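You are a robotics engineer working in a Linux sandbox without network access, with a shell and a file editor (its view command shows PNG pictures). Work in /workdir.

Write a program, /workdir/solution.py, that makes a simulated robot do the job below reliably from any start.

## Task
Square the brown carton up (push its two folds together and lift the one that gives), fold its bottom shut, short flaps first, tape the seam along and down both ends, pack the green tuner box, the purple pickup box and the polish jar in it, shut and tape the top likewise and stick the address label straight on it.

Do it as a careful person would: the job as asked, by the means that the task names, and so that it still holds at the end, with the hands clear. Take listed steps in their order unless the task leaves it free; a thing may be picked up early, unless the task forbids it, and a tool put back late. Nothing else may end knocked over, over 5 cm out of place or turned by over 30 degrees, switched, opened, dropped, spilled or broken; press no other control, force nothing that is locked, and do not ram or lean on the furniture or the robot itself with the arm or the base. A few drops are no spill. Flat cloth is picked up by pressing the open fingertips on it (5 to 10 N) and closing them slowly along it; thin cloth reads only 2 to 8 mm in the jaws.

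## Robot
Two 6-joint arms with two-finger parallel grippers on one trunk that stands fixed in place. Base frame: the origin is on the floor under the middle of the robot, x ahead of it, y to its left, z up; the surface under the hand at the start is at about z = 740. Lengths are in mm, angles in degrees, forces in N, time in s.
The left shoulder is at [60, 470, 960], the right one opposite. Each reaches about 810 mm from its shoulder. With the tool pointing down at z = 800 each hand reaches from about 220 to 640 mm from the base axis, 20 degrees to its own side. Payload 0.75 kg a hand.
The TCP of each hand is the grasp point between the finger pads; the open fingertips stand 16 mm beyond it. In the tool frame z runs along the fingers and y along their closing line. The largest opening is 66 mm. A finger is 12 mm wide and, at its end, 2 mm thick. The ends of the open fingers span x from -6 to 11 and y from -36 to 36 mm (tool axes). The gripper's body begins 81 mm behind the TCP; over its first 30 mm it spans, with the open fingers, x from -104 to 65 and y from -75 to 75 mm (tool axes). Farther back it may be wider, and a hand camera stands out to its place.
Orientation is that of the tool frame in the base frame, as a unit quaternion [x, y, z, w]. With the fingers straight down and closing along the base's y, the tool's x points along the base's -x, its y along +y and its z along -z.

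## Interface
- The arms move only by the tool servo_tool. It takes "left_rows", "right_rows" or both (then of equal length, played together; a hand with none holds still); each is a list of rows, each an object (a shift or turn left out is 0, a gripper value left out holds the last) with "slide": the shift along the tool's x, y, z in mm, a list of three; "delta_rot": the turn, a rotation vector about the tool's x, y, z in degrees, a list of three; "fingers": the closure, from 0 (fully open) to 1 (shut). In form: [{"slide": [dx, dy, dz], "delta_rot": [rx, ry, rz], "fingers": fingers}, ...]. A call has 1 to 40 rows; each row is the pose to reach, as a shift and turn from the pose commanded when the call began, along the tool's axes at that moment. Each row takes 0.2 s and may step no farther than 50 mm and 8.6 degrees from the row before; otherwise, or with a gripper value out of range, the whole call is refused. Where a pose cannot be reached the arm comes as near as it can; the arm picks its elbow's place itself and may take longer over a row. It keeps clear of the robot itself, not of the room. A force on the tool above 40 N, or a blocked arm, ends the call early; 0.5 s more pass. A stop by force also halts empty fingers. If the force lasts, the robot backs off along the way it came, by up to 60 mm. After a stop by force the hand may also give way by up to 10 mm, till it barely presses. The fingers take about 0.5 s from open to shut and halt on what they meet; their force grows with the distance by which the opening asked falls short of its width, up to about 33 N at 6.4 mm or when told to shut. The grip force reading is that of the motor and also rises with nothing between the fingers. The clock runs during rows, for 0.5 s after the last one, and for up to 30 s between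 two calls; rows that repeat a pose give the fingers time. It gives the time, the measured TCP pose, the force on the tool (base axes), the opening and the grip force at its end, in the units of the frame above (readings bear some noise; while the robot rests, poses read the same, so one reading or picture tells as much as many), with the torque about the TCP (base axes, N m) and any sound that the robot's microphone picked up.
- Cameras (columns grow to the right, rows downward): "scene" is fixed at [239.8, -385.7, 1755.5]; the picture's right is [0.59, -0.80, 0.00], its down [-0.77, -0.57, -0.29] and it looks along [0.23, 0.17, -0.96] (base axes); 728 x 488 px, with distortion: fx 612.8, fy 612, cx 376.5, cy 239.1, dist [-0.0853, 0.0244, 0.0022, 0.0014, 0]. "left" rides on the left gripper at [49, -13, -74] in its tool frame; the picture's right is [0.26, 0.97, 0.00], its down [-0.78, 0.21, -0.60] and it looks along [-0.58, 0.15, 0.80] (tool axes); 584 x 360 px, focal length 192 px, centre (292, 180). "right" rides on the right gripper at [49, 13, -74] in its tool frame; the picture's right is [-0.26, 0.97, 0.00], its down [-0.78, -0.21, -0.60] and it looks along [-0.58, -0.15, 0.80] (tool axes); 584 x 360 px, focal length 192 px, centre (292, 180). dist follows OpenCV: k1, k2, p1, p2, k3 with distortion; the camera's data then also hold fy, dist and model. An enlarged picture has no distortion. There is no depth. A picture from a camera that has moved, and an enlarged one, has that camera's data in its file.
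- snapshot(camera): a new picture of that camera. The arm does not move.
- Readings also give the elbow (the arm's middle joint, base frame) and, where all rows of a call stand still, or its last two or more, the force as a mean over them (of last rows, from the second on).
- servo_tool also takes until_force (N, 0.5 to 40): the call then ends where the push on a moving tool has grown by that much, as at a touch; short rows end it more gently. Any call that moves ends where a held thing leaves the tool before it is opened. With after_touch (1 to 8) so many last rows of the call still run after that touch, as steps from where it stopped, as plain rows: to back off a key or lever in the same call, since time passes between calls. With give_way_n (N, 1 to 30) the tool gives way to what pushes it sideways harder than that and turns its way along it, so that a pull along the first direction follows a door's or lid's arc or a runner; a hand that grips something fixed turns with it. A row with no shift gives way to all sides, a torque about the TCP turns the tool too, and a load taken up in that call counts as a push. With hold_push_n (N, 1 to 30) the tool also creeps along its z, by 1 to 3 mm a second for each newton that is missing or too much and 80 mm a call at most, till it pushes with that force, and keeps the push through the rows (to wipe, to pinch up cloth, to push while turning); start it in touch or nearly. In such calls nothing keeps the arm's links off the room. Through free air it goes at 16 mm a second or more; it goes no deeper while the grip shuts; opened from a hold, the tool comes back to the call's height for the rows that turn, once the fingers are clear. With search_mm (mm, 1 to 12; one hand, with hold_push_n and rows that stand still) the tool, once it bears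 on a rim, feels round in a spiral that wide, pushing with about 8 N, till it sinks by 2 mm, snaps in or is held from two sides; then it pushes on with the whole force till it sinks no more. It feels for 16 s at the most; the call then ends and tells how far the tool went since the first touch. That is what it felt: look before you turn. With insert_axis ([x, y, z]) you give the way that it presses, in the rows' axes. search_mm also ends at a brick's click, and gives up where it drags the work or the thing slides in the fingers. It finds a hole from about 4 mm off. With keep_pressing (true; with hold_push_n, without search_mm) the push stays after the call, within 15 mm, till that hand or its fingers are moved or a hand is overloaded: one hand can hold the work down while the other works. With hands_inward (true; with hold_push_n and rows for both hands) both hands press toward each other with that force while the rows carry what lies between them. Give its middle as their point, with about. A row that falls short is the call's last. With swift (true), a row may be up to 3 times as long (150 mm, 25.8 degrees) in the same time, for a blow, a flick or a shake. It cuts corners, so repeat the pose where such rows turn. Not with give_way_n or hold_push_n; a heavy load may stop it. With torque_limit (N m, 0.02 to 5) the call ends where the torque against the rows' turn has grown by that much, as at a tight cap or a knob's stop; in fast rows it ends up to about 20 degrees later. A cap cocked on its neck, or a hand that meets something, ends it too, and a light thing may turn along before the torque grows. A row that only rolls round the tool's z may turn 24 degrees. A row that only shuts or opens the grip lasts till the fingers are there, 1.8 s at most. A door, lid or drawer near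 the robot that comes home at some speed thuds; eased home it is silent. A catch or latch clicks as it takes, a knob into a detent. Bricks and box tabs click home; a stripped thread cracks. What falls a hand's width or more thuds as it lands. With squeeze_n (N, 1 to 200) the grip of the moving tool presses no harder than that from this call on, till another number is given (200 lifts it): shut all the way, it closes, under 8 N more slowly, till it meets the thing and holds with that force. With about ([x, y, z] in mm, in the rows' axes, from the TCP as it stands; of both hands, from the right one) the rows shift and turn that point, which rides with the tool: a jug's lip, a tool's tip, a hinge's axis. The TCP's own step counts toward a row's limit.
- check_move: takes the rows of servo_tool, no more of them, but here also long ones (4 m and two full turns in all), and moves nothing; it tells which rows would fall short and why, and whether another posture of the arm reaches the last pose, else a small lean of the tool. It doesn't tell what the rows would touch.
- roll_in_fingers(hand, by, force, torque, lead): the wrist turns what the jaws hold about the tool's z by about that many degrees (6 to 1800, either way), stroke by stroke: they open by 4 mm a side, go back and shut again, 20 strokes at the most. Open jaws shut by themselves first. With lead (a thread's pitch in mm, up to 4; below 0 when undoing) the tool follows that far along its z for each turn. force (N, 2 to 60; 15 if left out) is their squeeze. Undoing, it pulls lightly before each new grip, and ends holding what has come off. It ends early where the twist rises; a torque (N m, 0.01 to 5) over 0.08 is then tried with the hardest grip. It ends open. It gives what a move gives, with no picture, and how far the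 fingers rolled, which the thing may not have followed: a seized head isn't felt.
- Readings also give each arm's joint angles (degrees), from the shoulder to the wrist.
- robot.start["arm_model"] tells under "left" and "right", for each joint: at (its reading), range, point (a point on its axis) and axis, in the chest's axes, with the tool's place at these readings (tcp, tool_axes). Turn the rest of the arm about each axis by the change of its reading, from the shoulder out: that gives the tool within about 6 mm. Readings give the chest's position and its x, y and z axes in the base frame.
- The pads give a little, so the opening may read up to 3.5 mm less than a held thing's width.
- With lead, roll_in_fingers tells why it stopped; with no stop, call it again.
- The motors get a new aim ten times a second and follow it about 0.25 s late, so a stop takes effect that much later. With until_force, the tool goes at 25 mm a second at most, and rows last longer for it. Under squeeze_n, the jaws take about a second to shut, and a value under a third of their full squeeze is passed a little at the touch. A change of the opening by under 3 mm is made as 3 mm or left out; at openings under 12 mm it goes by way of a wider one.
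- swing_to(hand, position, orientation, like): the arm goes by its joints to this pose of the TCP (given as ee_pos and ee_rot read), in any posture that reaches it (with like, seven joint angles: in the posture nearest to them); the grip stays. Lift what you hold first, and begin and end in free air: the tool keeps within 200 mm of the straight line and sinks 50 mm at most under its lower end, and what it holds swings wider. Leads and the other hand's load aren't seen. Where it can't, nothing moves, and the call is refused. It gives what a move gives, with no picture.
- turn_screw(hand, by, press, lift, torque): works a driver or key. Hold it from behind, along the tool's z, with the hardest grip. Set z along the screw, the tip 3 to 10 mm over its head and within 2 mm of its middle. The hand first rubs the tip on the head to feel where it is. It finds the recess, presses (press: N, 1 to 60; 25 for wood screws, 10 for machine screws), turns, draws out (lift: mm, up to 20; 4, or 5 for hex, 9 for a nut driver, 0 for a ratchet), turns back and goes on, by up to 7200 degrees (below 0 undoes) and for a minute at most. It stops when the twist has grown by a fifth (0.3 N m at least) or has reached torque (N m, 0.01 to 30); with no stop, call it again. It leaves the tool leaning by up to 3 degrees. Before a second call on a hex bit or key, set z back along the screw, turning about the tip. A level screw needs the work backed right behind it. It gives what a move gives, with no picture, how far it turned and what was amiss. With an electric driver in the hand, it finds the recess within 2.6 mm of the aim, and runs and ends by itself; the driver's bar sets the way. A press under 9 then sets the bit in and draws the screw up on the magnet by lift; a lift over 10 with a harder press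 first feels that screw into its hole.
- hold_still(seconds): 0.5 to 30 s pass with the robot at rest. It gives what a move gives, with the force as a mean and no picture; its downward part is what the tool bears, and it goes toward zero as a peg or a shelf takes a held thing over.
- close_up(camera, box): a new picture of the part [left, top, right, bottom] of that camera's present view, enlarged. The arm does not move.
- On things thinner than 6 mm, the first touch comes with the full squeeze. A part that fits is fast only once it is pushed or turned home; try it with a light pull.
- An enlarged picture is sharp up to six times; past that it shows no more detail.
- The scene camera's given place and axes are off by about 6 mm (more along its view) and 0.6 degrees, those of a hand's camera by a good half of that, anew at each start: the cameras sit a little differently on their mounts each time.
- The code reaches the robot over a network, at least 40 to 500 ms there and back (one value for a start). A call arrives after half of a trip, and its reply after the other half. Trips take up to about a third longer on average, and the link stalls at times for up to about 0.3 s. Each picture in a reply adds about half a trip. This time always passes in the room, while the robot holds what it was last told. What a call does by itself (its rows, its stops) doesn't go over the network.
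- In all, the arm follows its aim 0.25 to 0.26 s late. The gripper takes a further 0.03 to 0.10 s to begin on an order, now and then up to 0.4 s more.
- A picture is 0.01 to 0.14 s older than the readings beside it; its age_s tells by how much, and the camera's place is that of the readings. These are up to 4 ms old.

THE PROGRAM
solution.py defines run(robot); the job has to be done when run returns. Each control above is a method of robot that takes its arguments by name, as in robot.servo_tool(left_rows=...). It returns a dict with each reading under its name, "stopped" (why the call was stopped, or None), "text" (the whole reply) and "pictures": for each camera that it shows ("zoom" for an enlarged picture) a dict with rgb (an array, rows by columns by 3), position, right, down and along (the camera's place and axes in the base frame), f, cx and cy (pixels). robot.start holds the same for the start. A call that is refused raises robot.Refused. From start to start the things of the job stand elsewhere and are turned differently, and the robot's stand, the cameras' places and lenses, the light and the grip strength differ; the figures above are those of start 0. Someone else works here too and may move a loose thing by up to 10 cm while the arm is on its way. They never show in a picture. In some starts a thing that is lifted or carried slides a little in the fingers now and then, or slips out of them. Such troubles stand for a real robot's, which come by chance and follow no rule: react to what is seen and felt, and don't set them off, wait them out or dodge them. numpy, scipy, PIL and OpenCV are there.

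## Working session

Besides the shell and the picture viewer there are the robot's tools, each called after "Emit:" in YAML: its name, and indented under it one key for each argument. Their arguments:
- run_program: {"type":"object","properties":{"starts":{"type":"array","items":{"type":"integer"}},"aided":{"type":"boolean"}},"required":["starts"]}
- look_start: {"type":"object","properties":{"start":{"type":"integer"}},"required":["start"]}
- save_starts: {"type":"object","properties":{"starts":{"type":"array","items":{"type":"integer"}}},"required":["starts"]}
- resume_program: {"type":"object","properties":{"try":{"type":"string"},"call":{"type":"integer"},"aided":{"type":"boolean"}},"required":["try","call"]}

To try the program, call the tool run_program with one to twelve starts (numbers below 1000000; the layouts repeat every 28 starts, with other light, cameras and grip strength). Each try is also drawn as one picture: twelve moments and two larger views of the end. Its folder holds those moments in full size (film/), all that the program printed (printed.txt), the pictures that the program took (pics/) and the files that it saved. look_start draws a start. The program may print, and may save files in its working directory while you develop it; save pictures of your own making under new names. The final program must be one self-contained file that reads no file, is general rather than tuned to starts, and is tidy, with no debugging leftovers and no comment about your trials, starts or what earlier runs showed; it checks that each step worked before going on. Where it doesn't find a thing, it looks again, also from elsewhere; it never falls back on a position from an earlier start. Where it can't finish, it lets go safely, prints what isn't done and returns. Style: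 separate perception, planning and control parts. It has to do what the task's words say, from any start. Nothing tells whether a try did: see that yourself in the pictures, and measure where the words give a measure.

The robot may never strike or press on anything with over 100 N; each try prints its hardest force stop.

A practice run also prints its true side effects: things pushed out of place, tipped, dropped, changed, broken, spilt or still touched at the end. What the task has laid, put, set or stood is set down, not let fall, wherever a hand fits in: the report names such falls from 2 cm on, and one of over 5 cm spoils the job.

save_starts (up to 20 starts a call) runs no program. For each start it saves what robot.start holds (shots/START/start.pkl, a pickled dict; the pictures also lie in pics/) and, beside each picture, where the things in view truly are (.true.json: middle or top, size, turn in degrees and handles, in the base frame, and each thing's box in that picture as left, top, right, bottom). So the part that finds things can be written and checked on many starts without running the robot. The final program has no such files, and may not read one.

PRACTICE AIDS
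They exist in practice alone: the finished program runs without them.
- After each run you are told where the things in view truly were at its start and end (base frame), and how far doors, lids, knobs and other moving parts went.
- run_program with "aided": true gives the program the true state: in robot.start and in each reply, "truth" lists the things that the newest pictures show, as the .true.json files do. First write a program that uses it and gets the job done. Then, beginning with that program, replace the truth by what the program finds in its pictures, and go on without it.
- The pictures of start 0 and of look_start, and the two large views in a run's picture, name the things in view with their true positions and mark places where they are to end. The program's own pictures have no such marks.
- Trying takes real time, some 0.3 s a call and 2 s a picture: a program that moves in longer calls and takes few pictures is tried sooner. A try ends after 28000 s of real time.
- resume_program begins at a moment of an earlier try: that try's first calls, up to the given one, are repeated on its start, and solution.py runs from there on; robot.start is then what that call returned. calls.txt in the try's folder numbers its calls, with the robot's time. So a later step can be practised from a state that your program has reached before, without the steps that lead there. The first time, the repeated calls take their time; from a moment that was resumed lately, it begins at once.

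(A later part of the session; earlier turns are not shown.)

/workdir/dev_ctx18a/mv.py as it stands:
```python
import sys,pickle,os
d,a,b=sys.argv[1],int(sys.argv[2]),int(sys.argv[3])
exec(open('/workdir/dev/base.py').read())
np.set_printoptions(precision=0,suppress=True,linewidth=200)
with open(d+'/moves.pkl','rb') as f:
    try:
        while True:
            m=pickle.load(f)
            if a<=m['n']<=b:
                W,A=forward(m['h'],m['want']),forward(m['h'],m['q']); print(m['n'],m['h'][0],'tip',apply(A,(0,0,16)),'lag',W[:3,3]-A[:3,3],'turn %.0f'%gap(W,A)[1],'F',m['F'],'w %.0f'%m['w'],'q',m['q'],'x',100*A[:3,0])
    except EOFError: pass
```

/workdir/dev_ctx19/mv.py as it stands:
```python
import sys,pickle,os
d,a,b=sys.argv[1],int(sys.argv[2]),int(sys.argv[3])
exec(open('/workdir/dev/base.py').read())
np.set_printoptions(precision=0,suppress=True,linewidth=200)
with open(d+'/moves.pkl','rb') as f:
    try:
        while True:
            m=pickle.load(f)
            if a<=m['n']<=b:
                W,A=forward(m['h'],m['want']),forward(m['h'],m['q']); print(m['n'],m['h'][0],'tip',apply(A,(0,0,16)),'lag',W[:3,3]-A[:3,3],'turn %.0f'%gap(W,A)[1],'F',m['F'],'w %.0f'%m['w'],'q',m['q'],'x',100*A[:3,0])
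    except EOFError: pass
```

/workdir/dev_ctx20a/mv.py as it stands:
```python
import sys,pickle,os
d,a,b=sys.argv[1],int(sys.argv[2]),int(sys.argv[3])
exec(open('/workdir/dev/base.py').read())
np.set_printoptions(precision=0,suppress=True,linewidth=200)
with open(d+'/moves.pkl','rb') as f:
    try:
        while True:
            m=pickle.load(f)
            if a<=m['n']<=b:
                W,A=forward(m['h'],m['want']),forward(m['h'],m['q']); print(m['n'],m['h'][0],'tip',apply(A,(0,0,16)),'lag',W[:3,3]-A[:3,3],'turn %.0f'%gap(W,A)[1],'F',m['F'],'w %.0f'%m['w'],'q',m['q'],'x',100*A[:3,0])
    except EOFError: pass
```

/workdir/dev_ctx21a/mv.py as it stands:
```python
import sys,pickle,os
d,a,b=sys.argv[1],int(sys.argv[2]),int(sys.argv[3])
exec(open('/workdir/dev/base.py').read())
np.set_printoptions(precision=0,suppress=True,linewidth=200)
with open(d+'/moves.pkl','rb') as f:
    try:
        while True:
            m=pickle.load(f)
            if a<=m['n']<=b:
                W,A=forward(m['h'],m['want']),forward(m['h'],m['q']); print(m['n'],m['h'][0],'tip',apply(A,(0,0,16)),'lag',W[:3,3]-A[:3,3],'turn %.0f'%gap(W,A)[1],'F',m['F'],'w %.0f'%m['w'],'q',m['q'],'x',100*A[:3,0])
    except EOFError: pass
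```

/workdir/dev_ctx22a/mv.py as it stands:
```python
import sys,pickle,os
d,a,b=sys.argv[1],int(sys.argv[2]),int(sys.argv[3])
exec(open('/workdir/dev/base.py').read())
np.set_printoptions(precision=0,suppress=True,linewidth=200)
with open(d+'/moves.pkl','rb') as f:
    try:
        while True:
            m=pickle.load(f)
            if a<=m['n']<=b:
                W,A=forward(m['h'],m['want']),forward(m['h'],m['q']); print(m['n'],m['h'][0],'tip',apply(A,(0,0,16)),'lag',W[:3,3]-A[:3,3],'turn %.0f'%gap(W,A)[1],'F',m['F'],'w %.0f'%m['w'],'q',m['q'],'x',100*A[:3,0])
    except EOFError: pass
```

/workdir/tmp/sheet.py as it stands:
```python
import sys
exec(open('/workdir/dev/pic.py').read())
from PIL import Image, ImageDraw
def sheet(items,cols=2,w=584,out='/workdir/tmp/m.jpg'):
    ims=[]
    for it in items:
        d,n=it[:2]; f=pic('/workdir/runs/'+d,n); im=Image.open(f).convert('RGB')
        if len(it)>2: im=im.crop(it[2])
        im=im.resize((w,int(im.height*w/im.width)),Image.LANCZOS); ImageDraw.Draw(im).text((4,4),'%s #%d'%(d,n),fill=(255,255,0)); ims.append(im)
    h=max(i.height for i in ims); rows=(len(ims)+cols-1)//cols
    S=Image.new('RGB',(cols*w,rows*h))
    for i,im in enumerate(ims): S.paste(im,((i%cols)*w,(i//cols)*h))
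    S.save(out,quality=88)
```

```bash
cd /workdir && cat runs/105_start235/log.txt | cut -c1-210 | sed -n 8,200p | uniq | head -120
```

```text
[put] #54 t=123 | L 10,-80,903 lag 0,-2,0 F 0,3,-6 w 66 q 95,45,48,0,88,95
plan reach the purple p (0,0,26 0) 0.0
[put] #67 t=149 | L 8,3,902 lag 2,-3,1 F 0,2,-7 w 66 q 96,26,81,0,73,96
plan reach the polish j (0,0,26 0) 0.0
[put] #80 t=178 | L 9,85,902 lag 1,-3,1 F 2,2,-7 w 66 q 98,11,103,0,66,98
     ~ clear_table done #81 t=178 cpu 5: C 445,-15,742 y-90.0 t0; wall -
plan find room for the  435,-40,740 1.4
plan slide the carton 0,-85,26 0.0
   see #86 0.99 447,-16,0,2,0,0,1,1 err 2,-1,0,0
   see #99 0.99 436,-39,0,2,0,1,2,2 err 1,-1,-1,0
plan square the carton ((-90 180) 25) 0.7
   see #104 0.87 437,-38,0,2,0,1,3,0 err 2,0,-1,0
[lift_fold] #133 t=270 | L 401,104,762 lag -1,-1,0 F 9,-7,-8 w 0 | R 413,-303,836 lag 0,1,0 F -1,0,-7 w 66
     ~  C 440,-30,742 y-91.0 t0; wall 5
   see #139 0.99 441,-31,-1,6,-1,1,3,0 err 1,-1,0,0
plan find room for the  441,-31,740 1.2
plan square the carton ((-90 180) 50) 0.6
   see #144 0.77 441,-31,0,6,-1,1,4,0 err 1,-1,1,0
   !176 stopped in row 28 (right hand): the force on the tool passed its limit at 40 N (the readings are from after the stop); the commanded pose is now the measured one < lift_fold square_up run
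[lift_fold] #178 t=350 | L 411,109,773 lag -3,1,-11 F 9,-6,-8 w 0 | R 439,-159,1025 lag 1,1,-9 F 3,4,-5 w 66
     ~  C 451,-4,803 y-86.0 t31; wall 32
   see #186 0.96 453,-16,1,5,0,2,4,0 err 2,-1,0,0
plan find room for the  435,-40,740 1.4
plan slide the carton 0,-85,26 0.0
   see #191 0.98 453,-16,1,5,-1,1,4,1 err 2,-1,0,0
   see #204 1.00 436,-40,0,2,0,2,4,1 err 1,0,-1,-2
plan square the carton ((-90 180) 25) 0.6
   see #209 0.87 436,-40,1,2,0,2,4,0 err 1,0,0,0
   !239 stopped in row 4 (left hand): the force on the tool passed its limit at 41 N (the readings are from after the stop); the commanded pose is now the measured one < both bend_corners lift_fold
[bend_corners] #245 t=476 | R 411,-153,932 lag 1,-6,-9 F 11,7,-2 w 66
     ~  C 438,38,742 y-89.0 t0; wall 20
[lift_fold] #248 t=480 | L 401,231,1150 lag 0,-1,4 F -10,2,-8 w 0 | R 411,-176,1001 lag 2,-3,-8 F 0,0,-6 w 66
     ~  C 438,38,742 y-89.0 t0; wall 20
   see #255 0.11 0.11 0.92 439,38,1,21,0,1,0,0 err 1,0,0,0
plan square the carton ((-90 180) 100) 0.8
   see #260 0.69 0.69 0.69 440,39,1,20,0,1,0,-1 err 2,1,0,0
[bend_corners] #287 t=558 | R 418,-160,927 lag 0,0,0 F 11,7,-1 w 66
     ~  C 443,-54,742 y-90.0 t0; wall 84
[lift_fold] #290 t=561 | L 405,230,1152 lag 1,-1,2 F -6,1,-8 w 0 | R 418,-181,996 lag 0,1,1 F 1,0,-5 w 66
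     ~  C 443,-54,742 y-90.0 t0; wall 72; Tlrfb 1,0,-,0
   see #296 0.93 444,-56,0,72,1,0,0,0 err 1,-2,0,0
     ~ square_up done #297 t=567 cpu 23: C 443,-54,742 y-90.0 t0; wall 72; Tlrfb 1,0,-,0
plan stand the carton u ((350 -230 20) (-1 50 28 0)) 0.5
   see #302 0.90 445,-56,0,72,0,0,2,0 err 2,-2,0,0
   see #312 0.95 388,-213,22,86,1,0,0,0 err -2,-3,0,0
     ~ stand_up done #313 t=605 cpu 2: C 306,-238,876 y-68.0 t90; wall 86; Blrfb 0,0,1,-1
plan find room to work (400 -200 30) 1.0
plan fold the back flap (90 45 180) 0.5
plan hold the short fla (-83 40 0 42 180) 0.1
plan fold the front fla (-97 -38 0 0) 0.4
plan press the back fla (-88 -68 180 -10) 0.9
plan fold the right fla (10 -15 0) 0.5
   see #318 0.96 388,-212,22,87,1,2,-1,-1 err -2,-1,0,1
   see #325 0.86 398,-196,31,85,1,2,0,-2 err 0,-4,0,0
[pull_square] #328 t=637 | L 433,-87,1002 lag 1,1,-5 F 10,-13,-1 w 2 | R 478,-296,987 lag 0,1,1 F -12,-1,-4 w 2
     ~  C 324,-243,878 y-59.0 t90; wall 89; Blrfb 0,-1,1,0; Tlrfb 1,0,-,0
[fold_right] #332 t=647 | R 435,-222,1041 lag 0,1,2 F 1,-1,-6 w 56
     ~  C 313,-224,876 y-60.0 t90; wall 84; Blrfb 0,26,1,-1; Tlrfb 1,0,-,0
plan hold the carton (-30 -45 180) 0.0
   see #337 0.90 393,-189,30,85,-1,1,50,-1 err 0,-3,0,1
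   follow #345 0.86 392,-189,30,84,-1,1,50,-1 err -1,-3,0,0
   press l 9,-1,5 8
   ease 9,-1,5 8
[fold_left] #352 t=680 | L 417,-84,921 lag 9,-1,5 F -11,14,11 w 40
     ~  C 383,-311,878 y-62.0 t90; wall 117; Blrfb 3,20,-8,-1; Tlrfb 1,2,-,0
   ease 6,-4,19 3
   follow #360 0.49 392,-189,30,84,100,1,50,-1 err -48,50,-7,-9
   !362 stopped in row 5 (right hand): the force on the tool passed its limit at 49 N (the readings are from after the stop); the commanded pose is now the measured one < press_down pin_right
   press r 0,0,0 -0
   follow #366 0.31 392,-189,30,84,100,1,100,-1 err -52,67,-6,1
[pin_right] #366 t=693 | R 403,-280,965 lag 0,0,0 F 0,0,2 w 0
     ~  C 366,-299,876 y-54.0 t89; wall 82; Blrfb 3,19,-1,-1; Tlrfb 1,-,0,0
   ease 3,-2,15 3
[bend_back] #370 t=702 | L 421,-86,943 lag 1,-1,-9 F 1,1,3 w 0
   !372 stopped in row 8 (right hand): the force on the tool passed its limit at 40 N (the readings are from after the stop); the commanded pose is now the measured one < take_over hand_over
   follow #376 0.00 392,-189,30,84,92,0,92,50 err -106,47,0,-6
   !377 stopped in row 7 (right hand): the force on the tool passed its limit at 40 N (the readings are from after the stop); the commanded pose is now the measured one < take_over hand_over
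   follow #384 0.14 392,-189,30,84,92,0,92,50 err -133,30,-3,-1
   follow #391 0.00 392,-189,30,84,92,0,92,50 err -146,10,5,-2
[take_over] #393 t=728 | R 473,-253,980 lag 2,0,-14 F 7,0,0 w 2
[hand_over] #394 t=733 | L 350,-30,1034 lag 2,-3,-13 F 0,2,-7 w 27 | R 470,-257,974 lag 2,2,-11 F 3,0,0 w 2
     ~  C 533,-192,902 y-62.0 t41; wall 83; Blrfb 3,42,-4,-3; Tlrfb -,0,-5,-
   see #408 0.15 0.00 0.00 0.15 0.00 0.00 0.18 0.00 0.00 392,-189,30,84,92,0,92,50 err -224,-28,3,0
FAILED close_flaps #408 Trouble('the carton is not to be seen') see_carton:1900 < see:2738 < take_flap:2058 < fold_long:2240 < g:2748
     ~ end C 533,-192,902 y-63.0 t41; wall 83; Blrfb 3,42,-4,-3; Tlrfb -,0,-5,-
[end] #409 t=747 | L 312,-3,1168 lag 1,0,1 F -9,16,-15 w 46 | R 470,-257,973 lag 2,2,-10 F 1,0,-1 w 2
```

```bash
cd /workdir && sed -n 233,575p dev/job.py
```

```text
    def follow_carton(self, *hiding):
        """Sees how far the carton has given way to the hands, which stay on it."""
        views = [self.sight.view(camera) for camera in HANDS + ('scene',)]
        for view in views:
            view.hide(hiding)
        carton, agreement = fit_carton(views, self.carton, 8.0 if self.carton.values[4:].min() < 80 else 2.0)
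        if agreement > 0.6:
            self.carton.values[:4] = carton.values[:4]

    def slide(self, F, grasps):
        """Presses on the carton with the hands that have a grasp, and slides it to a place; tells whether it is seen there."""
        rig, here, pressed = self.rig, self.carton.base, {}
        press = -(3 if self.carton.z == Carton.LYING else 8) * Z
        self.watch('left')
        for hand, grasp in grasps.items():
            self.travel(hand, above(here @ grasp), float(hand == 'left'), [here @ grasp])
            if hand == 'right' and not self.see_carton():
                return False
            rig.move(hand, shifted(here @ grasp, 10 * Z), mm=20)
            rig.touch(hand, -Z, 24, 3)
            pressed[hand] = inv(here) @ rig.goal(hand)
            rig.move(hand, rig.goal(hand), push=press)
        shares = np.linspace(0, 1, max(len(line(here @ g, F @ g, 8, 2)) for g in pressed.values()) + 1)[1:]
        rig.play({h: [blend(here, F, t) @ g for t in shares] for h, g in pressed.items()})
        rig.play({h: [F @ g] for h, g in pressed.items()}, push={h: press + 2.5 * unit(((F - here) @ g)[:3, 3] + 1e-6) for h, g in pressed.items()})
        for hand, grasp in grasps.items():
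            rig.move(hand, shifted(F @ grasp, 20 * Z), above(F @ grasp), push=0 * Z)
        self.carton.values[:3] = (*F[:2, 3], heading(F[:, 0]))
        self.watch(*grasps)
        return self.see_carton()

    def slide_flat(self):
        """Takes the flat carton to where there is room to open it; with both hands if it does not turn with one."""
        for attempt in range(TRIES):
            here, blocks = self.carton.base, self.blocks('carton')
            F = plan_flat(here, blocks, 0.3 + attempt ** 2 / 2)
            if F is here:
                return
            both = attempt and gap(here, F)[1] > 8 and plan_swivelling(here, F, blocks)
            if self.slide(F, both or plan_sliding(here, F, (0, -WIDTH / 2, 10))):
                return

    def slide_back(self):
        """Takes the shut carton back to where both hands can work on it, if it has strayed."""
        for _ in range(3):
            here, F = self.carton.base, place(*plan_work(self.carton.z, self.blocks('carton'), self.carton.values[:2]))
            shift, turn = gap(here, F)
            if shift < 28 and turn < 12:
                return
            self.slide(F, plan_sliding(here, F, (0, 0, self.carton.seam[2, 3] + SURFACE - TABLE)))

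    def lift_fold(self, force):
        """Pushes the lying carton's folds together, lifts the right one, and bends the corners past square so that they stay."""
        rig, corner = self.rig, self.carton.values[3]
        corner = corner if corner > 7 else 2.0
        ways = squarings(self.carton.base, self.blocks('carton'))
        way, slide = best(ways, ways.get, 'square the carton', 12)
        stop = stop_pose(self.carton.base, *way)
        self.travel('left', shifted(stop, 60 * Z), 1, [stop])
        self.travel('right', notch_pose(self.carton.base, corner, -24, 70), 0)
        if not self.see_carton():
            return
        F, rise = self.carton.base, 0.0
        rig.both(shifted(stop_pose(F, *way), 12 * Z), notch_pose(F, corner, -24, 6), mm=15)
        if not rig.touch('left', -Z, 30, 6):
            raise Trouble('the left hand does not find the table')
        if corner < 7:
            rig.touch('right', -Z, 30, 2.5, 2)
            rise = np.clip(rig.at('right')[2, 3] - notch_pose(F, corner)[2, 3] + 7.5, -6, 6)
        rig.move('right', notch_pose(F, corner, -24, rise))
        rig.move('right', notch_pose(F, corner, -14, rise), mm=6)
        rise += np.clip(rig.arm['right'].lag[2], -6, 0)
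        rig.move('right', notch_pose(F, corner, -8, rise), mm=6)
        if rig.touch('right', F[:3, 1], 56, 4):
            F = F @ pose((0, (rig.at('right') - notch_pose(F, corner))[:3, 3] @ F[:3, 1], 0))

            def lift(*angles):
                return [notch_pose(F, a, np.interp(a, (4, 8, 11, 20, 90), (8, 17, 17, 8, 4)), rise + np.interp(a, (60, 90), (0, -3)))
                        for a in np.arange(*angles)]

            squeeze = np.outer(np.interp(np.arange(30), (0, 5, 12, 29), (0, force, force, 0)), F[:3, 1])
            rig.play({'right': lift(corner + 1, corner + 30.5, 1.0), 'left': [rig.goal('left')]}, push={'right': squeeze, 'left': -squeeze})
            if rig.arm['right'].lag @ F[:3, 1] > 13.5 and corner < 7:
                rig.play({'right': lift(corner + 30, corner, -2.0)})
            elif not rig.play({'right': lift(min(corner + 32, 90), 91, 2.0)})['stopped']:
                self.bend_corners(F, slide, rise - 3)
        rig.move('right', shifted(rig.goal('right'), 70 * Z - 20 * F[:3, 1]), mm=15)
        rig.move('left', shifted(rig.goal('left'), 30 * Z + 10 * F[:3, 1]))

    def bend_corners(self, F, slide, rise):
        """Goes on from the lifted fold, past square and back."""
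        rig = self.rig
        rig.move('left', shifted(rig.at('left'), 3 * Z))
        if slide:
            rig.both(*(shifted(rig.goal(h), -slide * F[:3, 1]) for h in HANDS), mm=8)
            F = F @ pose((0, -slide, 0))
        rig.play({'right': [notch_pose(F, a, 4, rise) for a in (91, 92, 92)]}, push={'right': -8 * Z})
        rig.move('left', shifted(rig.goal('left'), 12 * F[:3, 1] + 20 * Z), mm=15)
        self.things['carton'] = lying(F, 90.0)
        self.watch('left')
        rig.play({'right': [notch_pose(F, a, 4, rise) for a in np.linspace(93, OVERBENT, 16)]}, push={'right': 0 * Z})
        rig.play({'right': [notch_pose(F, a, 4, rise + 5) for a in np.linspace(OVERBENT, 84, 14)]})

    def square_up(self):
        for attempt in range(TRIES + 2):
            if self.carton.values[3] < 12:
                self.slide_flat()
            self.lift_fold(min(3 + 3 * attempt, 12))
            self.watch('right', 'left')
            self.see_carton(others=[lying(self.carton.base, a) for a in (2, 25, 50, 70, 90)])
            if self.carton.values[3] > 62:
                return
        raise Trouble('the carton would not open')

    def stand_up(self):
        """Takes the squared carton by a short flap and stands it up, its bottom on top."""
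        rig = self.rig
        for _ in range(TRIES):
            if self.carton.values[3] < 60:
                self.square_up()
            hand, (spot, grasp) = 'right', plan_tipping(self.carton.base, self.blocks('carton'))
            W = place(*spot)
            path = tipping_path(self.carton.base, W, grasp)
            self.face('left', -80, 42, [b for T in path[::3] for b in arm_blocks(hand, posture(hand, T))])
            self.travel(hand, shifted(path[0], 90 * Z), 0.3, path)
            if not self.see_carton():
                continue
            F, corner = self.carton.base, self.carton.values[3]
            lean = -(grasp[1] + 88.5) / np.tan(np.radians(corner)) * F[:3, 1]
            before, astride = (shifted(tipping_pose(F, W, 0, grasp, back), lean) for back in (60, 0))
            rig.move(hand, shifted(before, 60 * Z), before, astride, mm=12)
            rig.grip(hand, 1)
            if self.holds(hand, CARD):
                rig.move(hand, tipping_pose(F, W, 0, grasp), mm=6)
                rig.play({hand: [tipping_pose(F, W, a, grasp) for a in np.arange(2.5, 91, 2.5)]})
                self.things['carton'] = Carton((*spot[:2], spot[2] + 6, 82, 0, 0, 0, 0), Carton.BOTTOM_UP)
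            rig.grip(hand, 0.3)
            rig.move(hand, *([before] if self.carton.z == Carton.LYING else path[-2:]), mm=12)
            self.watch(hand)
            skewed = [Carton((*spot[:2], spot[2] + 90 - a, a, 0, 0, 0, 0), Carton.BOTTOM_UP) for a in (54, 68)]
            self.see_carton(others=skewed + [lying(blend(F, W, k), 80) for k in (0, 1)])
            if self.carton.z == Carton.BOTTOM_UP:
                return
        raise Trouble('the carton could not be stood up')

    def take_flap(self, hand, side, plan, start=FROM_ABOVE):
        """A hand comes from start and pinches an upright flap; plan gives the grasp and poses that are to follow. Gives the grasp."""
        rig = self.rig

        def on_it(away):
            H, angle = self.carton.hinge(side), self.carton.flap(side)
            return shifted(flap_pose(H, grasp, angle, angle), H[:3, :3] @ rot(X, -angle) @ (away * start))

        for _ in range(TRIES):
            grasp, then = plan()
            self.travel(hand, on_it(1), 0.3, then)
            if not self.see_carton():
                continue
            rig.move(hand, on_it(0.7), on_it(0), mm=12)
            rig.grip(hand, 1)
            if self.holds(hand, CARD):
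                self.busy.append(hand)
                return grasp
            rig.grip(hand, 0.3)
            rig.move(hand, on_it(1))
        raise Trouble('the %s flap could not be taken' % side)

    def leave_flap(self, hand, way=FROM_ABOVE):
        self.rig.grip(hand, 0.3, push={hand: 0 * Z})
        self.rig.move(hand, shifted(self.rig.goal(hand), way))
        self.busy.remove(hand)

    def take_right(self, spot, blocks=()):
        """The right hand takes the right flap and slides the carton by it to a spot, where it can fold it; gives the grasp."""
        there = standing(spot, self.carton.z)

        def moved():
            carton = Carton((*spot, *self.carton.values[3:]), self.carton.z)
            carton.values[:2] += 0.7 * (there.hinge('back') - carton.hinge('back'))[:2, 3]
            return carton

        def plan():
            grasp = best(SHORT_GRASPS, lambda g: short_fold_cost(there, g, self.blocks('carton') + list(blocks))
                         + strain('right', [flap_pose(c.hinge('right'), g, 0, 0, height=z) for c, z in ((self.carton, 135), (moved(), 62))]),
                         'fold the right flap', 8)
            return grasp, [flap_pose(c.hinge('right'), grasp, a, a) for c, a in ((moved(), 0), (there, 48))]

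        self.watch('left')
        grasp = self.take_flap('right', 'right', plan)
        self.rig.move('right', *(flap_pose(c.hinge('right'), grasp, 0, 0) for c in (self.carton, moved())), mm=6, deg=2)
        self.things['carton'] = moved()
        return grasp

    def spread(self, hand, side, grasp):
        """Bends a pinched long flap outward."""
        self.turn_flap(hand, self.carton.hinge(side), grasp, spreading(self.carton.flap(side)))
        self.carton.values[4 + SIDES.index(side)] = 0

    def open_flap(self, side):
        """Takes the lean out of a long flap."""
        hand, other = HANDS if side == 'back' else HANDS[::-1]
        self.watch(other)
        self.spread(hand, side, self.take_flap(hand, side, lambda: plan_spreading(hand, self.carton, side, self.blocks('carton'))))
        self.leave_flap(hand)

    def pull_square(self, there, grasp, right):
        """The left hand takes the back flap and, against the right one, pulls the corners square."""
        path = back_flap_path(there, grasp)
        self.take_flap('left', 'back', lambda: (grasp, path))
        pull = 3 * there.frame[:3, 0] * (there.z == Carton.BOTTOM_UP)
        self.rig.both(path[0], flap_pose(there.hinge('right'), right, 0, 0), mm=5, deg=2, push={'left': pull, 'right': -pull}, loose=True)
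        self.carton.values[:4] = there.values[:4]

    def move_to_work(self):
        for _ in range(TRIES):
            spot = plan_work(self.carton.z, self.blocks('carton'), self.carton.values[:2])
            shift, turn = gap(self.carton.base, place(*spot))
            if shift < 10 and turn < 4:
                return
            self.take_right(spot)
            self.leave_flap('right')
            if self.see_carton():
                return

    def turn_flap(self, hand, H, grasp, rows, **options):
        """Takes a hand on a flap through rows of flap angle, hand's turn, opening and height; with no opening it pinches."""
        return self.rig.play({hand: [flap_pose(H, grasp, *row) for row in rows]},
                             {hand: [1.0 if row[2] <= CARD else 1 - row[2] / 66 for row in rows]}, loose=True, **options)

    def fold_right(self, grasp):
        """Bends the pinched right flap in, and pushes it on so far that it stays bent."""
        H = self.carton.hinge('right')
        self.turn_flap('right', H, grasp, [(a, a, CARD, 62) for a in np.linspace(0, 48, 9)] + fold_stages(48, SHORT_FOLD), push={'right': 0 * Z})
        self.rig.move('right', *(shifted(flap_pose(H, grasp, 90, 0, 56, 58), z * Z) for z in (0, 115)), mm=20)
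        self.busy.remove('right')
        self.carton.values[6] = 50

    def press_down(self, hand, T, force, most, aside=0 * Z):
        """Takes a hand down to a pose against the flaps' spring, pushing as hard as it takes, and then also aside."""
        rig, arm, more = self.rig, self.rig.arm[hand], 0.0
        rig.move(hand, T, mm=7, push=-force * Z, loose=True)
        while arm.lag[2] < -3.5 and force + more < most:
            more = min(more + 1 - arm.lag[2] / 5, most - force)
            rig.move(hand, T, push=more * aside - (force + more) * Z, loose=True)

    def ease_off(self, hand):
        """Lessens a hand's push where a flap has given way under it."""
        arm = self.rig.arm[hand]
        if arm.lag[2] > 5:
            self.rig.move(hand, arm.goal, push=min(arm.push[2] + arm.lag[2] / 2.5, -3) * Z)

    def pin_right(self, pin):
        """The right hand holds the right flap down, which also keeps the corners square."""
        self.ease_off('left')
        path = pin_path(self.carton, pin)
        self.travel('right', shifted(path[0], 25 * Z), 1, path)
        self.busy.append('right')
        self.follow_carton()
        path = pin_path(self.carton, pin)
        self.rig.move('right', *path[:2], mm=15, push=0 * Z)
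        self.press_down('right', path[2], 7, 20)
        self.carton.values[6] = 100
        self.follow_carton()

    def fold_left(self, grasp):
        """The left hand's inner finger bends the left flap in by its top, then pushes it down near its hinge."""
        rig = self.rig
        self.leave_flap('left')
        self.busy.append('left')
        self.travel('left', shifted(left_push(self.carton.hinge('back'), grasp, -20, 62, 66), 50 * Z), 0, back_flap_path(self.carton, grasp)[1:])
        self.follow_carton()
        H, self.carton.values[4] = self.carton.hinge('back'), 100
        for radius, opening, angles in ((62, 66, np.arange(-20, 66, 5.0)), (39, 40, np.arange(15, 101, 5.0))):
            rig.move('left', left_push(H, grasp, angles[0], 62, 66), mm=15, push=0 * Z)
            rig.move('left', left_push(H, grasp, angles[0], radius, opening), mm=10, fingers=1 - opening / 66)
            forces = [H[:3, :3] @ ry(-a) @ X * -0.7 * crease_torque(a, WIDTH) / radius for a in angles]
            rig.play({'left': [left_push(H, grasp, a, radius, opening) for a in angles]}, push={'left': forces})
        self.press_down('left', left_push(H, grasp, 100), 7.5, 21, self.carton.frame[:3, :3] @ vec(-0.5, -0.4, 0))
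        if rig.arm['left'].push[2] < -11:
            rig.move('left', left_push(H, grasp, 100), push=-9 * Z)
        self.ease_off('left')

    def bend_back(self, grasp):
        """The left hand levers the back flap over the short ones, and pinches its foot; gives the hinge that it went by."""
        rig = self.rig
        for attempt in range(3):
            self.ease_off('left')
            H = self.carton.hinge('back') @ pose(4 * attempt * Z)
            rig.play({'left': [lever_pose(H, grasp, turn) for turn in (0, 0, *np.linspace(0, LEVERED, 5))]}, {'left': 1 - 22 / 66},
                     push={'left': min(rig.arm['left'].push[2], -6) * Z}, loose=True)
            rig.play({'left': [low_pinch(H, grasp, a) for a in (LEVERED, LEVERED, *np.linspace(LEVERED, PINCH_FOLD, 7))]}, {'left': 1},
                     push={'left': -4 * Z}, loose=True)
            if rig.arm['left'].width < 6:
                return H
            rig.move('left', lever_pose(H, grasp, LEVERED), fingers=1 - 22 / 66, loose=True)
            rig.move('left', lever_pose(H, grasp, 0), loose=True)
            self.follow_carton()
        raise Trouble('the back flap does not bend')

    def take_over(self, grasp):
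        """The right hand pinches the half bent back flap; gives its hinge."""
        rig = self.rig
        self.carton.values[4:] = 92, 0, 92, 50
        for _ in range(3):
            rig.move('right', high_pinch(self.carton.hinge('back'), grasp, 50, 50) @ pose((0, 0, -55)), fingers=0.35)
            self.follow_carton()
            H = self.carton.hinge('back')
            rig.move('right', high_pinch(H, grasp, 50, 50) @ pose((0, 0, -45)), high_pinch(H, grasp, 50, 50), mm=12)
            rig.grip('right', 1)
            if self.holds('right', CARD):
                return H
            rig.grip('right', 0.35)
        raise Trouble('the back flap could not be taken over')

    def hand_over(self, low, pin, high):
        """The left hand bends the back flap over the short ones and leaves it to the right one; gives its hinge."""
        rig, lifted = self.rig, pin_path(self.carton, pin)[1]
        held = self.bend_back(low)
        rig.move('right', lifted, shifted(lifted, 30 * Z - 45 * held[:3, 0]), mm=20, push=0 * Z)
        H = self.take_over(high)
        rows = [(10, 0), (18, 0), (26, 0)] + [(26, back) for back in (5, 10, 17, 25, 35, 47, 60)]
        path = [low_pinch(held, low, PINCH_FOLD - 3, *row) for row in rows]
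        path += [shifted(path[-1], x * H[:3, 0]) for x in (10, 20, 30, 40)] + [shifted(path[-1], 40 * H[:3, 0] + z * Z) for z in (20, 40, 60)]
        rig.play({'left': path, 'right': [high_pinch(H, high, 54, 54)]}, {'left': [1 - row[0] / 66 for row in rows]},
                 push={'left': np.zeros((len(path), 3)), 'right': -4 * Z}, loose=True)
        self.busy.remove('left')
        return H

    def flatten(self, hand, H, grasp, rows, force):
        """Takes a hand on a long flap through rows of the flap's angle, the hand's turn and the opening, and presses."""
        self.rig.play({hand: [high_pinch(H, grasp, *row) for row in rows]}, {hand: [1 - row[2] / 66 * (row[2] > CARD) for row in rows]},
                      push={hand: [np.interp(row[0], (0, 54, 66, 91), (0, 4, 10, 13)) * -Z for row in rows]}, loose=True)
        self.press_down(hand, self.rig.goal(hand), force, force + 3)
        if self.rig.arm[hand].lag[2] > 9:
            raise Trouble('a long flap has slipped away')

    def fold_long(self, H, back, front):
        """Each hand lays its long flap flat while the other one keeps the carton from sliding; the left one ends on both."""
        self.take_flap('left', 'front', lambda: (front[:3], front_flap_path(self.carton, front)), FROM_THE_END)
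        for rows in (FLATTENING + TILTING, SHUTTING):
            self.flatten('right', H, back, rows, 13)
        self.carton.values[[4, 6, 7]] = 90
        self.follow_carton()
```

```bash
cd /workdir && python3 dev/mv.py runs/105_start235 326 360; python3 - <<'E'
exec(open('/workdir/tmp/sheet.py').read())
sheet([('105_start235',n) for n in (343,344,345,353,358,360)],2,600)
E
python3 dev/mv.py runs/105_start234 190 232 | grep " l " | head -30; grep -h "fold_left\]" runs/105*/log.txt runs/099*/log.txt runs/097*/log.txt | cut -c1-100
```

```text
326 l tip [ 435.  -87. 1003.] lag [ 1.  0. -5.] turn 1 F [  7. -11.   4.] w 46 q [54. 34. 60.  7. 41. -8.] x [-37.  59. -71.]
327 l tip [ 435.  -87. 1003.] lag [ 1.  0. -5.] turn 1 F [ 3. -4.  1.] w 2 q [54. 34. 60.  7. 41. -8.] x [-37.  59. -71.]
328 l tip [ 433.  -87. 1002.] lag [ 1.  1. -5.] turn 1 F [ 10. -13.  -1.] w 2 q [55. 34. 60.  5. 40. -8.] x [-35.  60. -72.]
328 r tip [ 478. -296.  987.] lag [0. 1. 1.] turn 0 F [-12.  -1.  -4.] w 2 q [22.  8. 92.  2. 65. -9.] x [-84. -48. -26.]
330 l tip [ 434.  -85. 1003.] lag [ 1.  0. -5.] turn 1 F [ 15. -19.   5.] w 2 q [54. 34. 61.  7. 40. -9.] x [-36.  60. -71.]
331 r tip [ 449. -225.  951.] lag [-12.   4. -37.] turn 5 F [-4. -5. 36.] w 56 q [ 33.   8. 101.  -3.  51.   4.] x [-81. -48. -35.]
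332 r tip [ 435. -222. 1041.] lag [0. 1. 2.] turn 0 F [ 1. -1. -6.] w 56 q [34.  7. 83. -1. 75.  4.] x [-84. -48. -26.]
334 r tip [ 490. -182. 1049.] lag [-0. -0. -3.] turn 0 F [-19.  -5.  -7.] w 46 q [ 17.  38.  44.  46. 105.  87.] x [-35.  61.  71.]
338 r tip [ 486. -176.  991.] lag [ 1. -1. -0.] turn 0 F [21.  6.  2.] w 46 q [18. 38. 55. 44. 98. 80.] x [-34.  62.  71.]
339 r tip [ 486. -176.  990.] lag [ 1. -1. -0.] turn 0 F [9. 3. 0.] w 2 q [18. 38. 55. 44. 98. 80.] x [-34.  62.  71.]
340 l tip [ 431.  -84. 1004.] lag [ 4. -1. -7.] turn 1 F [ 1. -3. -2.] w 46 q [55. 33. 61.  7. 41. -9.] x [-36.  60. -71.]
341 l tip [ 434.  -85. 1071.] lag [ 2.  0. -1.] turn 0 F [-14.  18.  -9.] w 46 q [55. 35. 45.  5. 55. -6.] x [-36.  61. -71.]
342 l tip [ 389.  -28. 1033.] lag [-0. -0. -0.] turn 1 F [ 11. -14.   3.] w 66 q [56. 17. 81.  5. 37. -8.] x [-35.  61. -71.]
346 l tip [387. -31. 984.] lag [ 1.  1. -1.] turn 0 F [ 2. -2.  5.] w 66 q [ 56.  20.  87.   7.  28. -10.] x [-35.  61. -71.]
347 l tip [387. -31. 984.] lag [ 1.  1. -0.] turn 0 F [ 2. -3.  5.] w 66 q [ 56.  20.  87.   7.  28. -10.] x [-35.  61. -71.]
348 l tip [ 415. -105.  964.] lag [13.  5. -5.] turn 2 F [-21.  25.   4.] w 66 q [57. 37. 62.  5. 36. -7.] x [-33.  63. -71.]
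349 l tip [405. -65. 989.] lag [ 1.  2. -1.] turn 0 F [ 11. -15.   2.] w 66 q [56. 27. 74.  5. 34. -8.] x [-35.  61. -71.]
350 l tip [409. -54. 967.] lag [-0. -0. -0.] turn 0 F [ 10. -13.   1.] w 40 q [ 55.  27.  79.   8.  29. -11.] x [-35.  61. -71.]
351 l tip [417. -84. 921.] lag [ 9. -1.  5.] turn 2 F [-6.  6. 11.] w 40 q [ 56.  36.  72.   7.  29. -10.] x [-35.  63. -69.]
352 l tip [417. -84. 921.] lag [ 9. -1.  5.] turn 2 F [-11.  14.  11.] w 40 q [ 56.  36.  72.   7.  29. -10.] x [-35.  63. -69.]
354 r tip [ 486. -176.  994.] lag [ 1. -1. -4.] turn 1 F [ 7.  0. -1.] w 46 q [18. 38. 55. 44. 97. 80.] x [-35.  62.  70.]
355 r tip [ 485. -175. 1048.] lag [ 2. -1. -1.] turn 0 F [-19.  -6.  -7.] w 46 q [ 18.  39.  43.  46. 105.  88.] x [-34.  61.  71.]
356 l tip [421. -81. 907.] lag [ 6. -4. 19.] turn 2 F [-8. 11. -3.] w 40 q [ 56.  37.  72.   7.  28. -10.] x [-36.  64. -68.]
357 r tip [ 399. -281. 1059.] lag [-1.  1.  1.] turn 0 F [13.  1.  3.] w 0 q [  7.  13.  84.  44. 102.  69.] x [-33.  58.  74.]
190 l tip [405. -66. 990.] lag [ 1.  2. -1.] turn 0 F [  9. -14.   1.] w 66 q [56. 27. 74.  4. 34. -5.] x [-36.  61. -71.]
191 l tip [409. -57. 968.] lag [-0.  1. -2.] turn 0 F [  8. -13.   0.] w 40 q [55. 27. 78.  6. 30. -7.] x [-36.  60. -71.]
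192 l tip [428. -86. 935.] lag [-1. -0. -8.] turn 1 F [ 6. -8. 16.] w 40 q [56. 36. 70.  6. 28. -6.] x [-37.  59. -72.]
193 l tip [428. -86. 934.] lag [-1. -0. -8.] turn 1 F [ 7. -8. 16.] w 40 q [56. 36. 71.  6. 28. -6.] x [-37.  59. -72.]
194 l tip [427. -83. 919.] lag [ 0. -2.  7.] turn 1 F [ 2. -5.  8.] w 40 q [56. 37. 71.  5. 28. -6.] x [-38.  61. -70.]
195 l tip [426. -82. 916.] lag [ 1. -3. 10.] turn 1 F [-0.  1.  6.] w 40 q [56. 37. 71.  5. 28. -6.] x [-38.  61. -69.]
199 l tip [426. -82. 916.] lag [ 1. -3. 10.] turn 1 F [-7. 10.  1.] w 40 q [56. 37. 71.  5. 28. -7.] x [-38.  61. -69.]
210 l tip [426. -84. 918.] lag [ 1. -2.  8.] turn 1 F [-2.  3.  3.] w 40 q [56. 37. 71.  5. 29. -7.] x [-38.  61. -70.]
211 l tip [424. -90. 928.] lag [-0. -2.  2.] turn 1 F [ 3. -2.  3.] w 22 q [ 62.  37.  71. -34.  30.  13.] x [ -8.  76. -64.]
212 l tip [423. -91. 932.] lag [ 2. -1.  2.] turn 2 F [ 1. -1.  8.] w 4 q [ 69.  41.  73. -80.  41.  37.] x [ 18.  89. -43.]
220 l tip [ 356.  -35. 1020.] lag [-0.  0.  1.] turn 1 F [ 1. -0. -6.] w 26 q [ 74.  20.  90. -74.  46.  33.] x [ 18.  89. -43.]
222 l tip [ 248. -125. 1010.] lag [ 1. -0. -2.] turn 0 F [-5. 16. -5.] w 46 q [ 76.  28.  64. -13.  51.  21.] x [-40.  68. -61.]
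226 l tip [ 268. -174. 1000.] lag [-0.  0. -4.] turn 0 F [-7. 22. -7.] w 46 q [ 76.  44.  40. -14.  61.  21.] x [-42.  67. -62.]
227 l tip [ 268. -174. 1000.] lag [-0.  1. -4.] turn 0 F [-6. 21. -2.] w 2 q [ 76.  44.  39. -13.  61.  21.] x [-42.  67. -62.]
[fold_left] #194 t=404 | L 426,-82,923 lag 2,-2,4 F 6,-8,10 w 40
[fold_left] #483 t=936 | L 469,-87,843 lag 1,-1,0 F -7,9,8 w 40
[fold_left] #192 t=360 | L 427,-86,924 lag 1,-1,2 F 2,-1,9 w 40
[fold_left] #471 t=820 | L 467,-85,842 lag 3,0,1 F -8,9,8 w 40
[fold_left] #193 t=381 | L 425,-83,923 lag 1,-2,4 F -1,1,7 w 40
[fold_left] #463 t=849 | L 471,-85,842 lag -1,-1,1 F -2,1,9 w 40
[fold_left] #194 t=401 | L 425,-82,919 lag 1,-3,7 F -1,1,5 w 40
[fold_left] #482 t=946 | L 471,-87,843 lag 1,0,0 F -3,5,9 w 40
[fold_left] #175 t=358 | L 432,-80,923 lag 1,-2,3 F -1,4,7 w 40
[fold_left] #446 t=835 | L 466,-87,843 lag 1,-1,0 F -5,7,8 w 40
[fold_left] #193 t=364 | L 429,-83,924 lag 0,-3,2 F 3,-4,9 w 40
[fold_left] #195 t=364 | L 426,-82,916 lag 1,-3,10 F 0,1,6 w 40
[fold_left] #462 t=795 | L 471,-88,845 lag 1,1,-2 F -2,4,8 w 40
[fold_left] #352 t=680 | L 417,-84,921 lag 9,-1,5 F -11,14,11 w 40
[fold_left] #205 t=411 | L 423,-81,921 lag 1,-3,5 F -2,4,5 w 40
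[fold_left] #255 t=435 | L 425,-81,926 lag 0,-2,0 F 1,-1,8 w 40
[fold_left] #519 t=854 | L 467,-85,845 lag 1,-1,-2 F -5,8,8 w 40
[fold_left] #209 t=392 | L 426,-85,924 lag 2,-2,2 F -3,4,7 w 40
[fold_left] #545 t=979 | L 470,-89,846 lag 1,0,-3 F 1,-2,10 w 40
[fold_left] #191 t=369 | L 424,-81,927 lag 2,-2,0 F 0,1,9 w 40
[fold_left] #472 t=852 | L 471,-89,844 lag 1,-1,0 F -7,10,7 w 40
[fold_left] #191 t=358 | L 425,-80,926 lag 0,-3,1 F -2,6,8 w 40
[fold_left] #461 t=799 | L 468,-87,845 lag 1,0,-2 F 3,-4,10 w 40
[fold_left] #198 t=414 | L 423,-78,915 lag 1,-4,11 F -1,4,3 w 40
[fold_left] #461 t=897 | L 469,-85,844 lag 1,0,-1 F -5,6,8 w 40
[fold_left] #193 t=395 | L 428,-81,922 lag 0,-3,4 F 5,-5,11 w 40
[fold_left] #463 t=883 | L 466,-84,842 lag 1,-1,1 F -7,10,8 w 40
[fold_left] #193 t=365 | L 427,-83,925 lag 0,-2,1 F 0,0,8 w 40
[fold_left] #469 t=811 | L 467,-83,842 lag 1,-1,1 F 4,-4,9 w 40
[fold_left] #186 t=380 | L 425,-83,923 lag 2,-1,3 F -5,6,6 w 40
[fold_left] #192 t=344 | L 429,-77,927 lag 1,-3,0 F -3,5,8 w 40
[fold_left] #458 t=776 | L 468,-86,843 lag 1,1,0 F -8,11,7 w 40
[fold_left] #175 t=358 | L 424,-81,923 lag 1,-2,3 F 0,0,8 w 40
[fold_left] #441 t=832 | L 465,-85,844 lag 2,-1,0 F -3,5,8 w 40
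[fold_left] #230 t=457 | L 426,-85,921 lag 1,-2,5 F -1,5,6 w 40
[fold_left] #495 t=888 | L 468,-88,844 lag 2,1,-1 F -8,9,8 w 40
[fold_left] #198 t=383 | L 426,-80,924 lag 0,-3,2 F 3,-4,9 w 40
[fold_left] #462 t=821 | L 470,-86,845 lag 1,0,-2 F -3,3,9 w 40
[fold_left] #191 t=416 | L 429,-83,922 lag 0,-3,4 F 5,-6,10 w 40
[fold_left] #462 t=934 | L 467,-83,846 lag 0,0,-3 F -3,5,8 w 40
[fold_left] #201 t=386 | L 428,-80,923 lag -1,-2,4 F 1,-5,10 w 40
[fold_left] #481 t=845 | L 467,-87,844 lag 1,0,0 F -2,5,8 w 40
[fold_left] #193 t=385 | L 426,-80,924 lag 0,-3,2 F 1,0,10 w 40
[fold_left] #471 t=863 | L 471,-89,844 lag 1,0,0 F 1,0,9 w 40
[fold_left] #189 t=345 | L 427,-79,928 lag 0,-2,-2 F 2,-1,10 w 40
[fold_left] #451 t=773 | L 464,-87,842 lag 3,-1,1 F -6,9,7 w 40
[fold_left] #190 t=401 | L 429,-78,925 lag -1,-4,1 F 2,-4,10 w 40
[fold_left] #454 t=902 | L 467,-85,841 lag 1,-2,3 F -10,12,7 w 40
[fold_left] #232 t=493 | L 428,-86,924 lag 2,-2,3 F 3,-4,10 w 40
[fold_left] #495 t=975 | L 467,-88,845 lag 1,0,-2 F -2,3,9 w 40
[fold_left] #204 t=381 | L 430,-82,915 lag -1,-6,11 F 0,3,4 w 40
[fold_left] #539 t=953 | L 472,-87,840 lag 1,-2,3 F -2,2,8 w 40
[fold_left] #193 t=366 | L 418,-81,925 lag 1,-3,1 F 0,0,9 w 40
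[fold_left] #206 t=440 | L 427,-84,921 lag 1,-3,5 F 1,-1,7 w 40
[fold_left] #475 t=948 | L 466,-89,846 lag 1,0,-3 F 0,1,9 w 40
```

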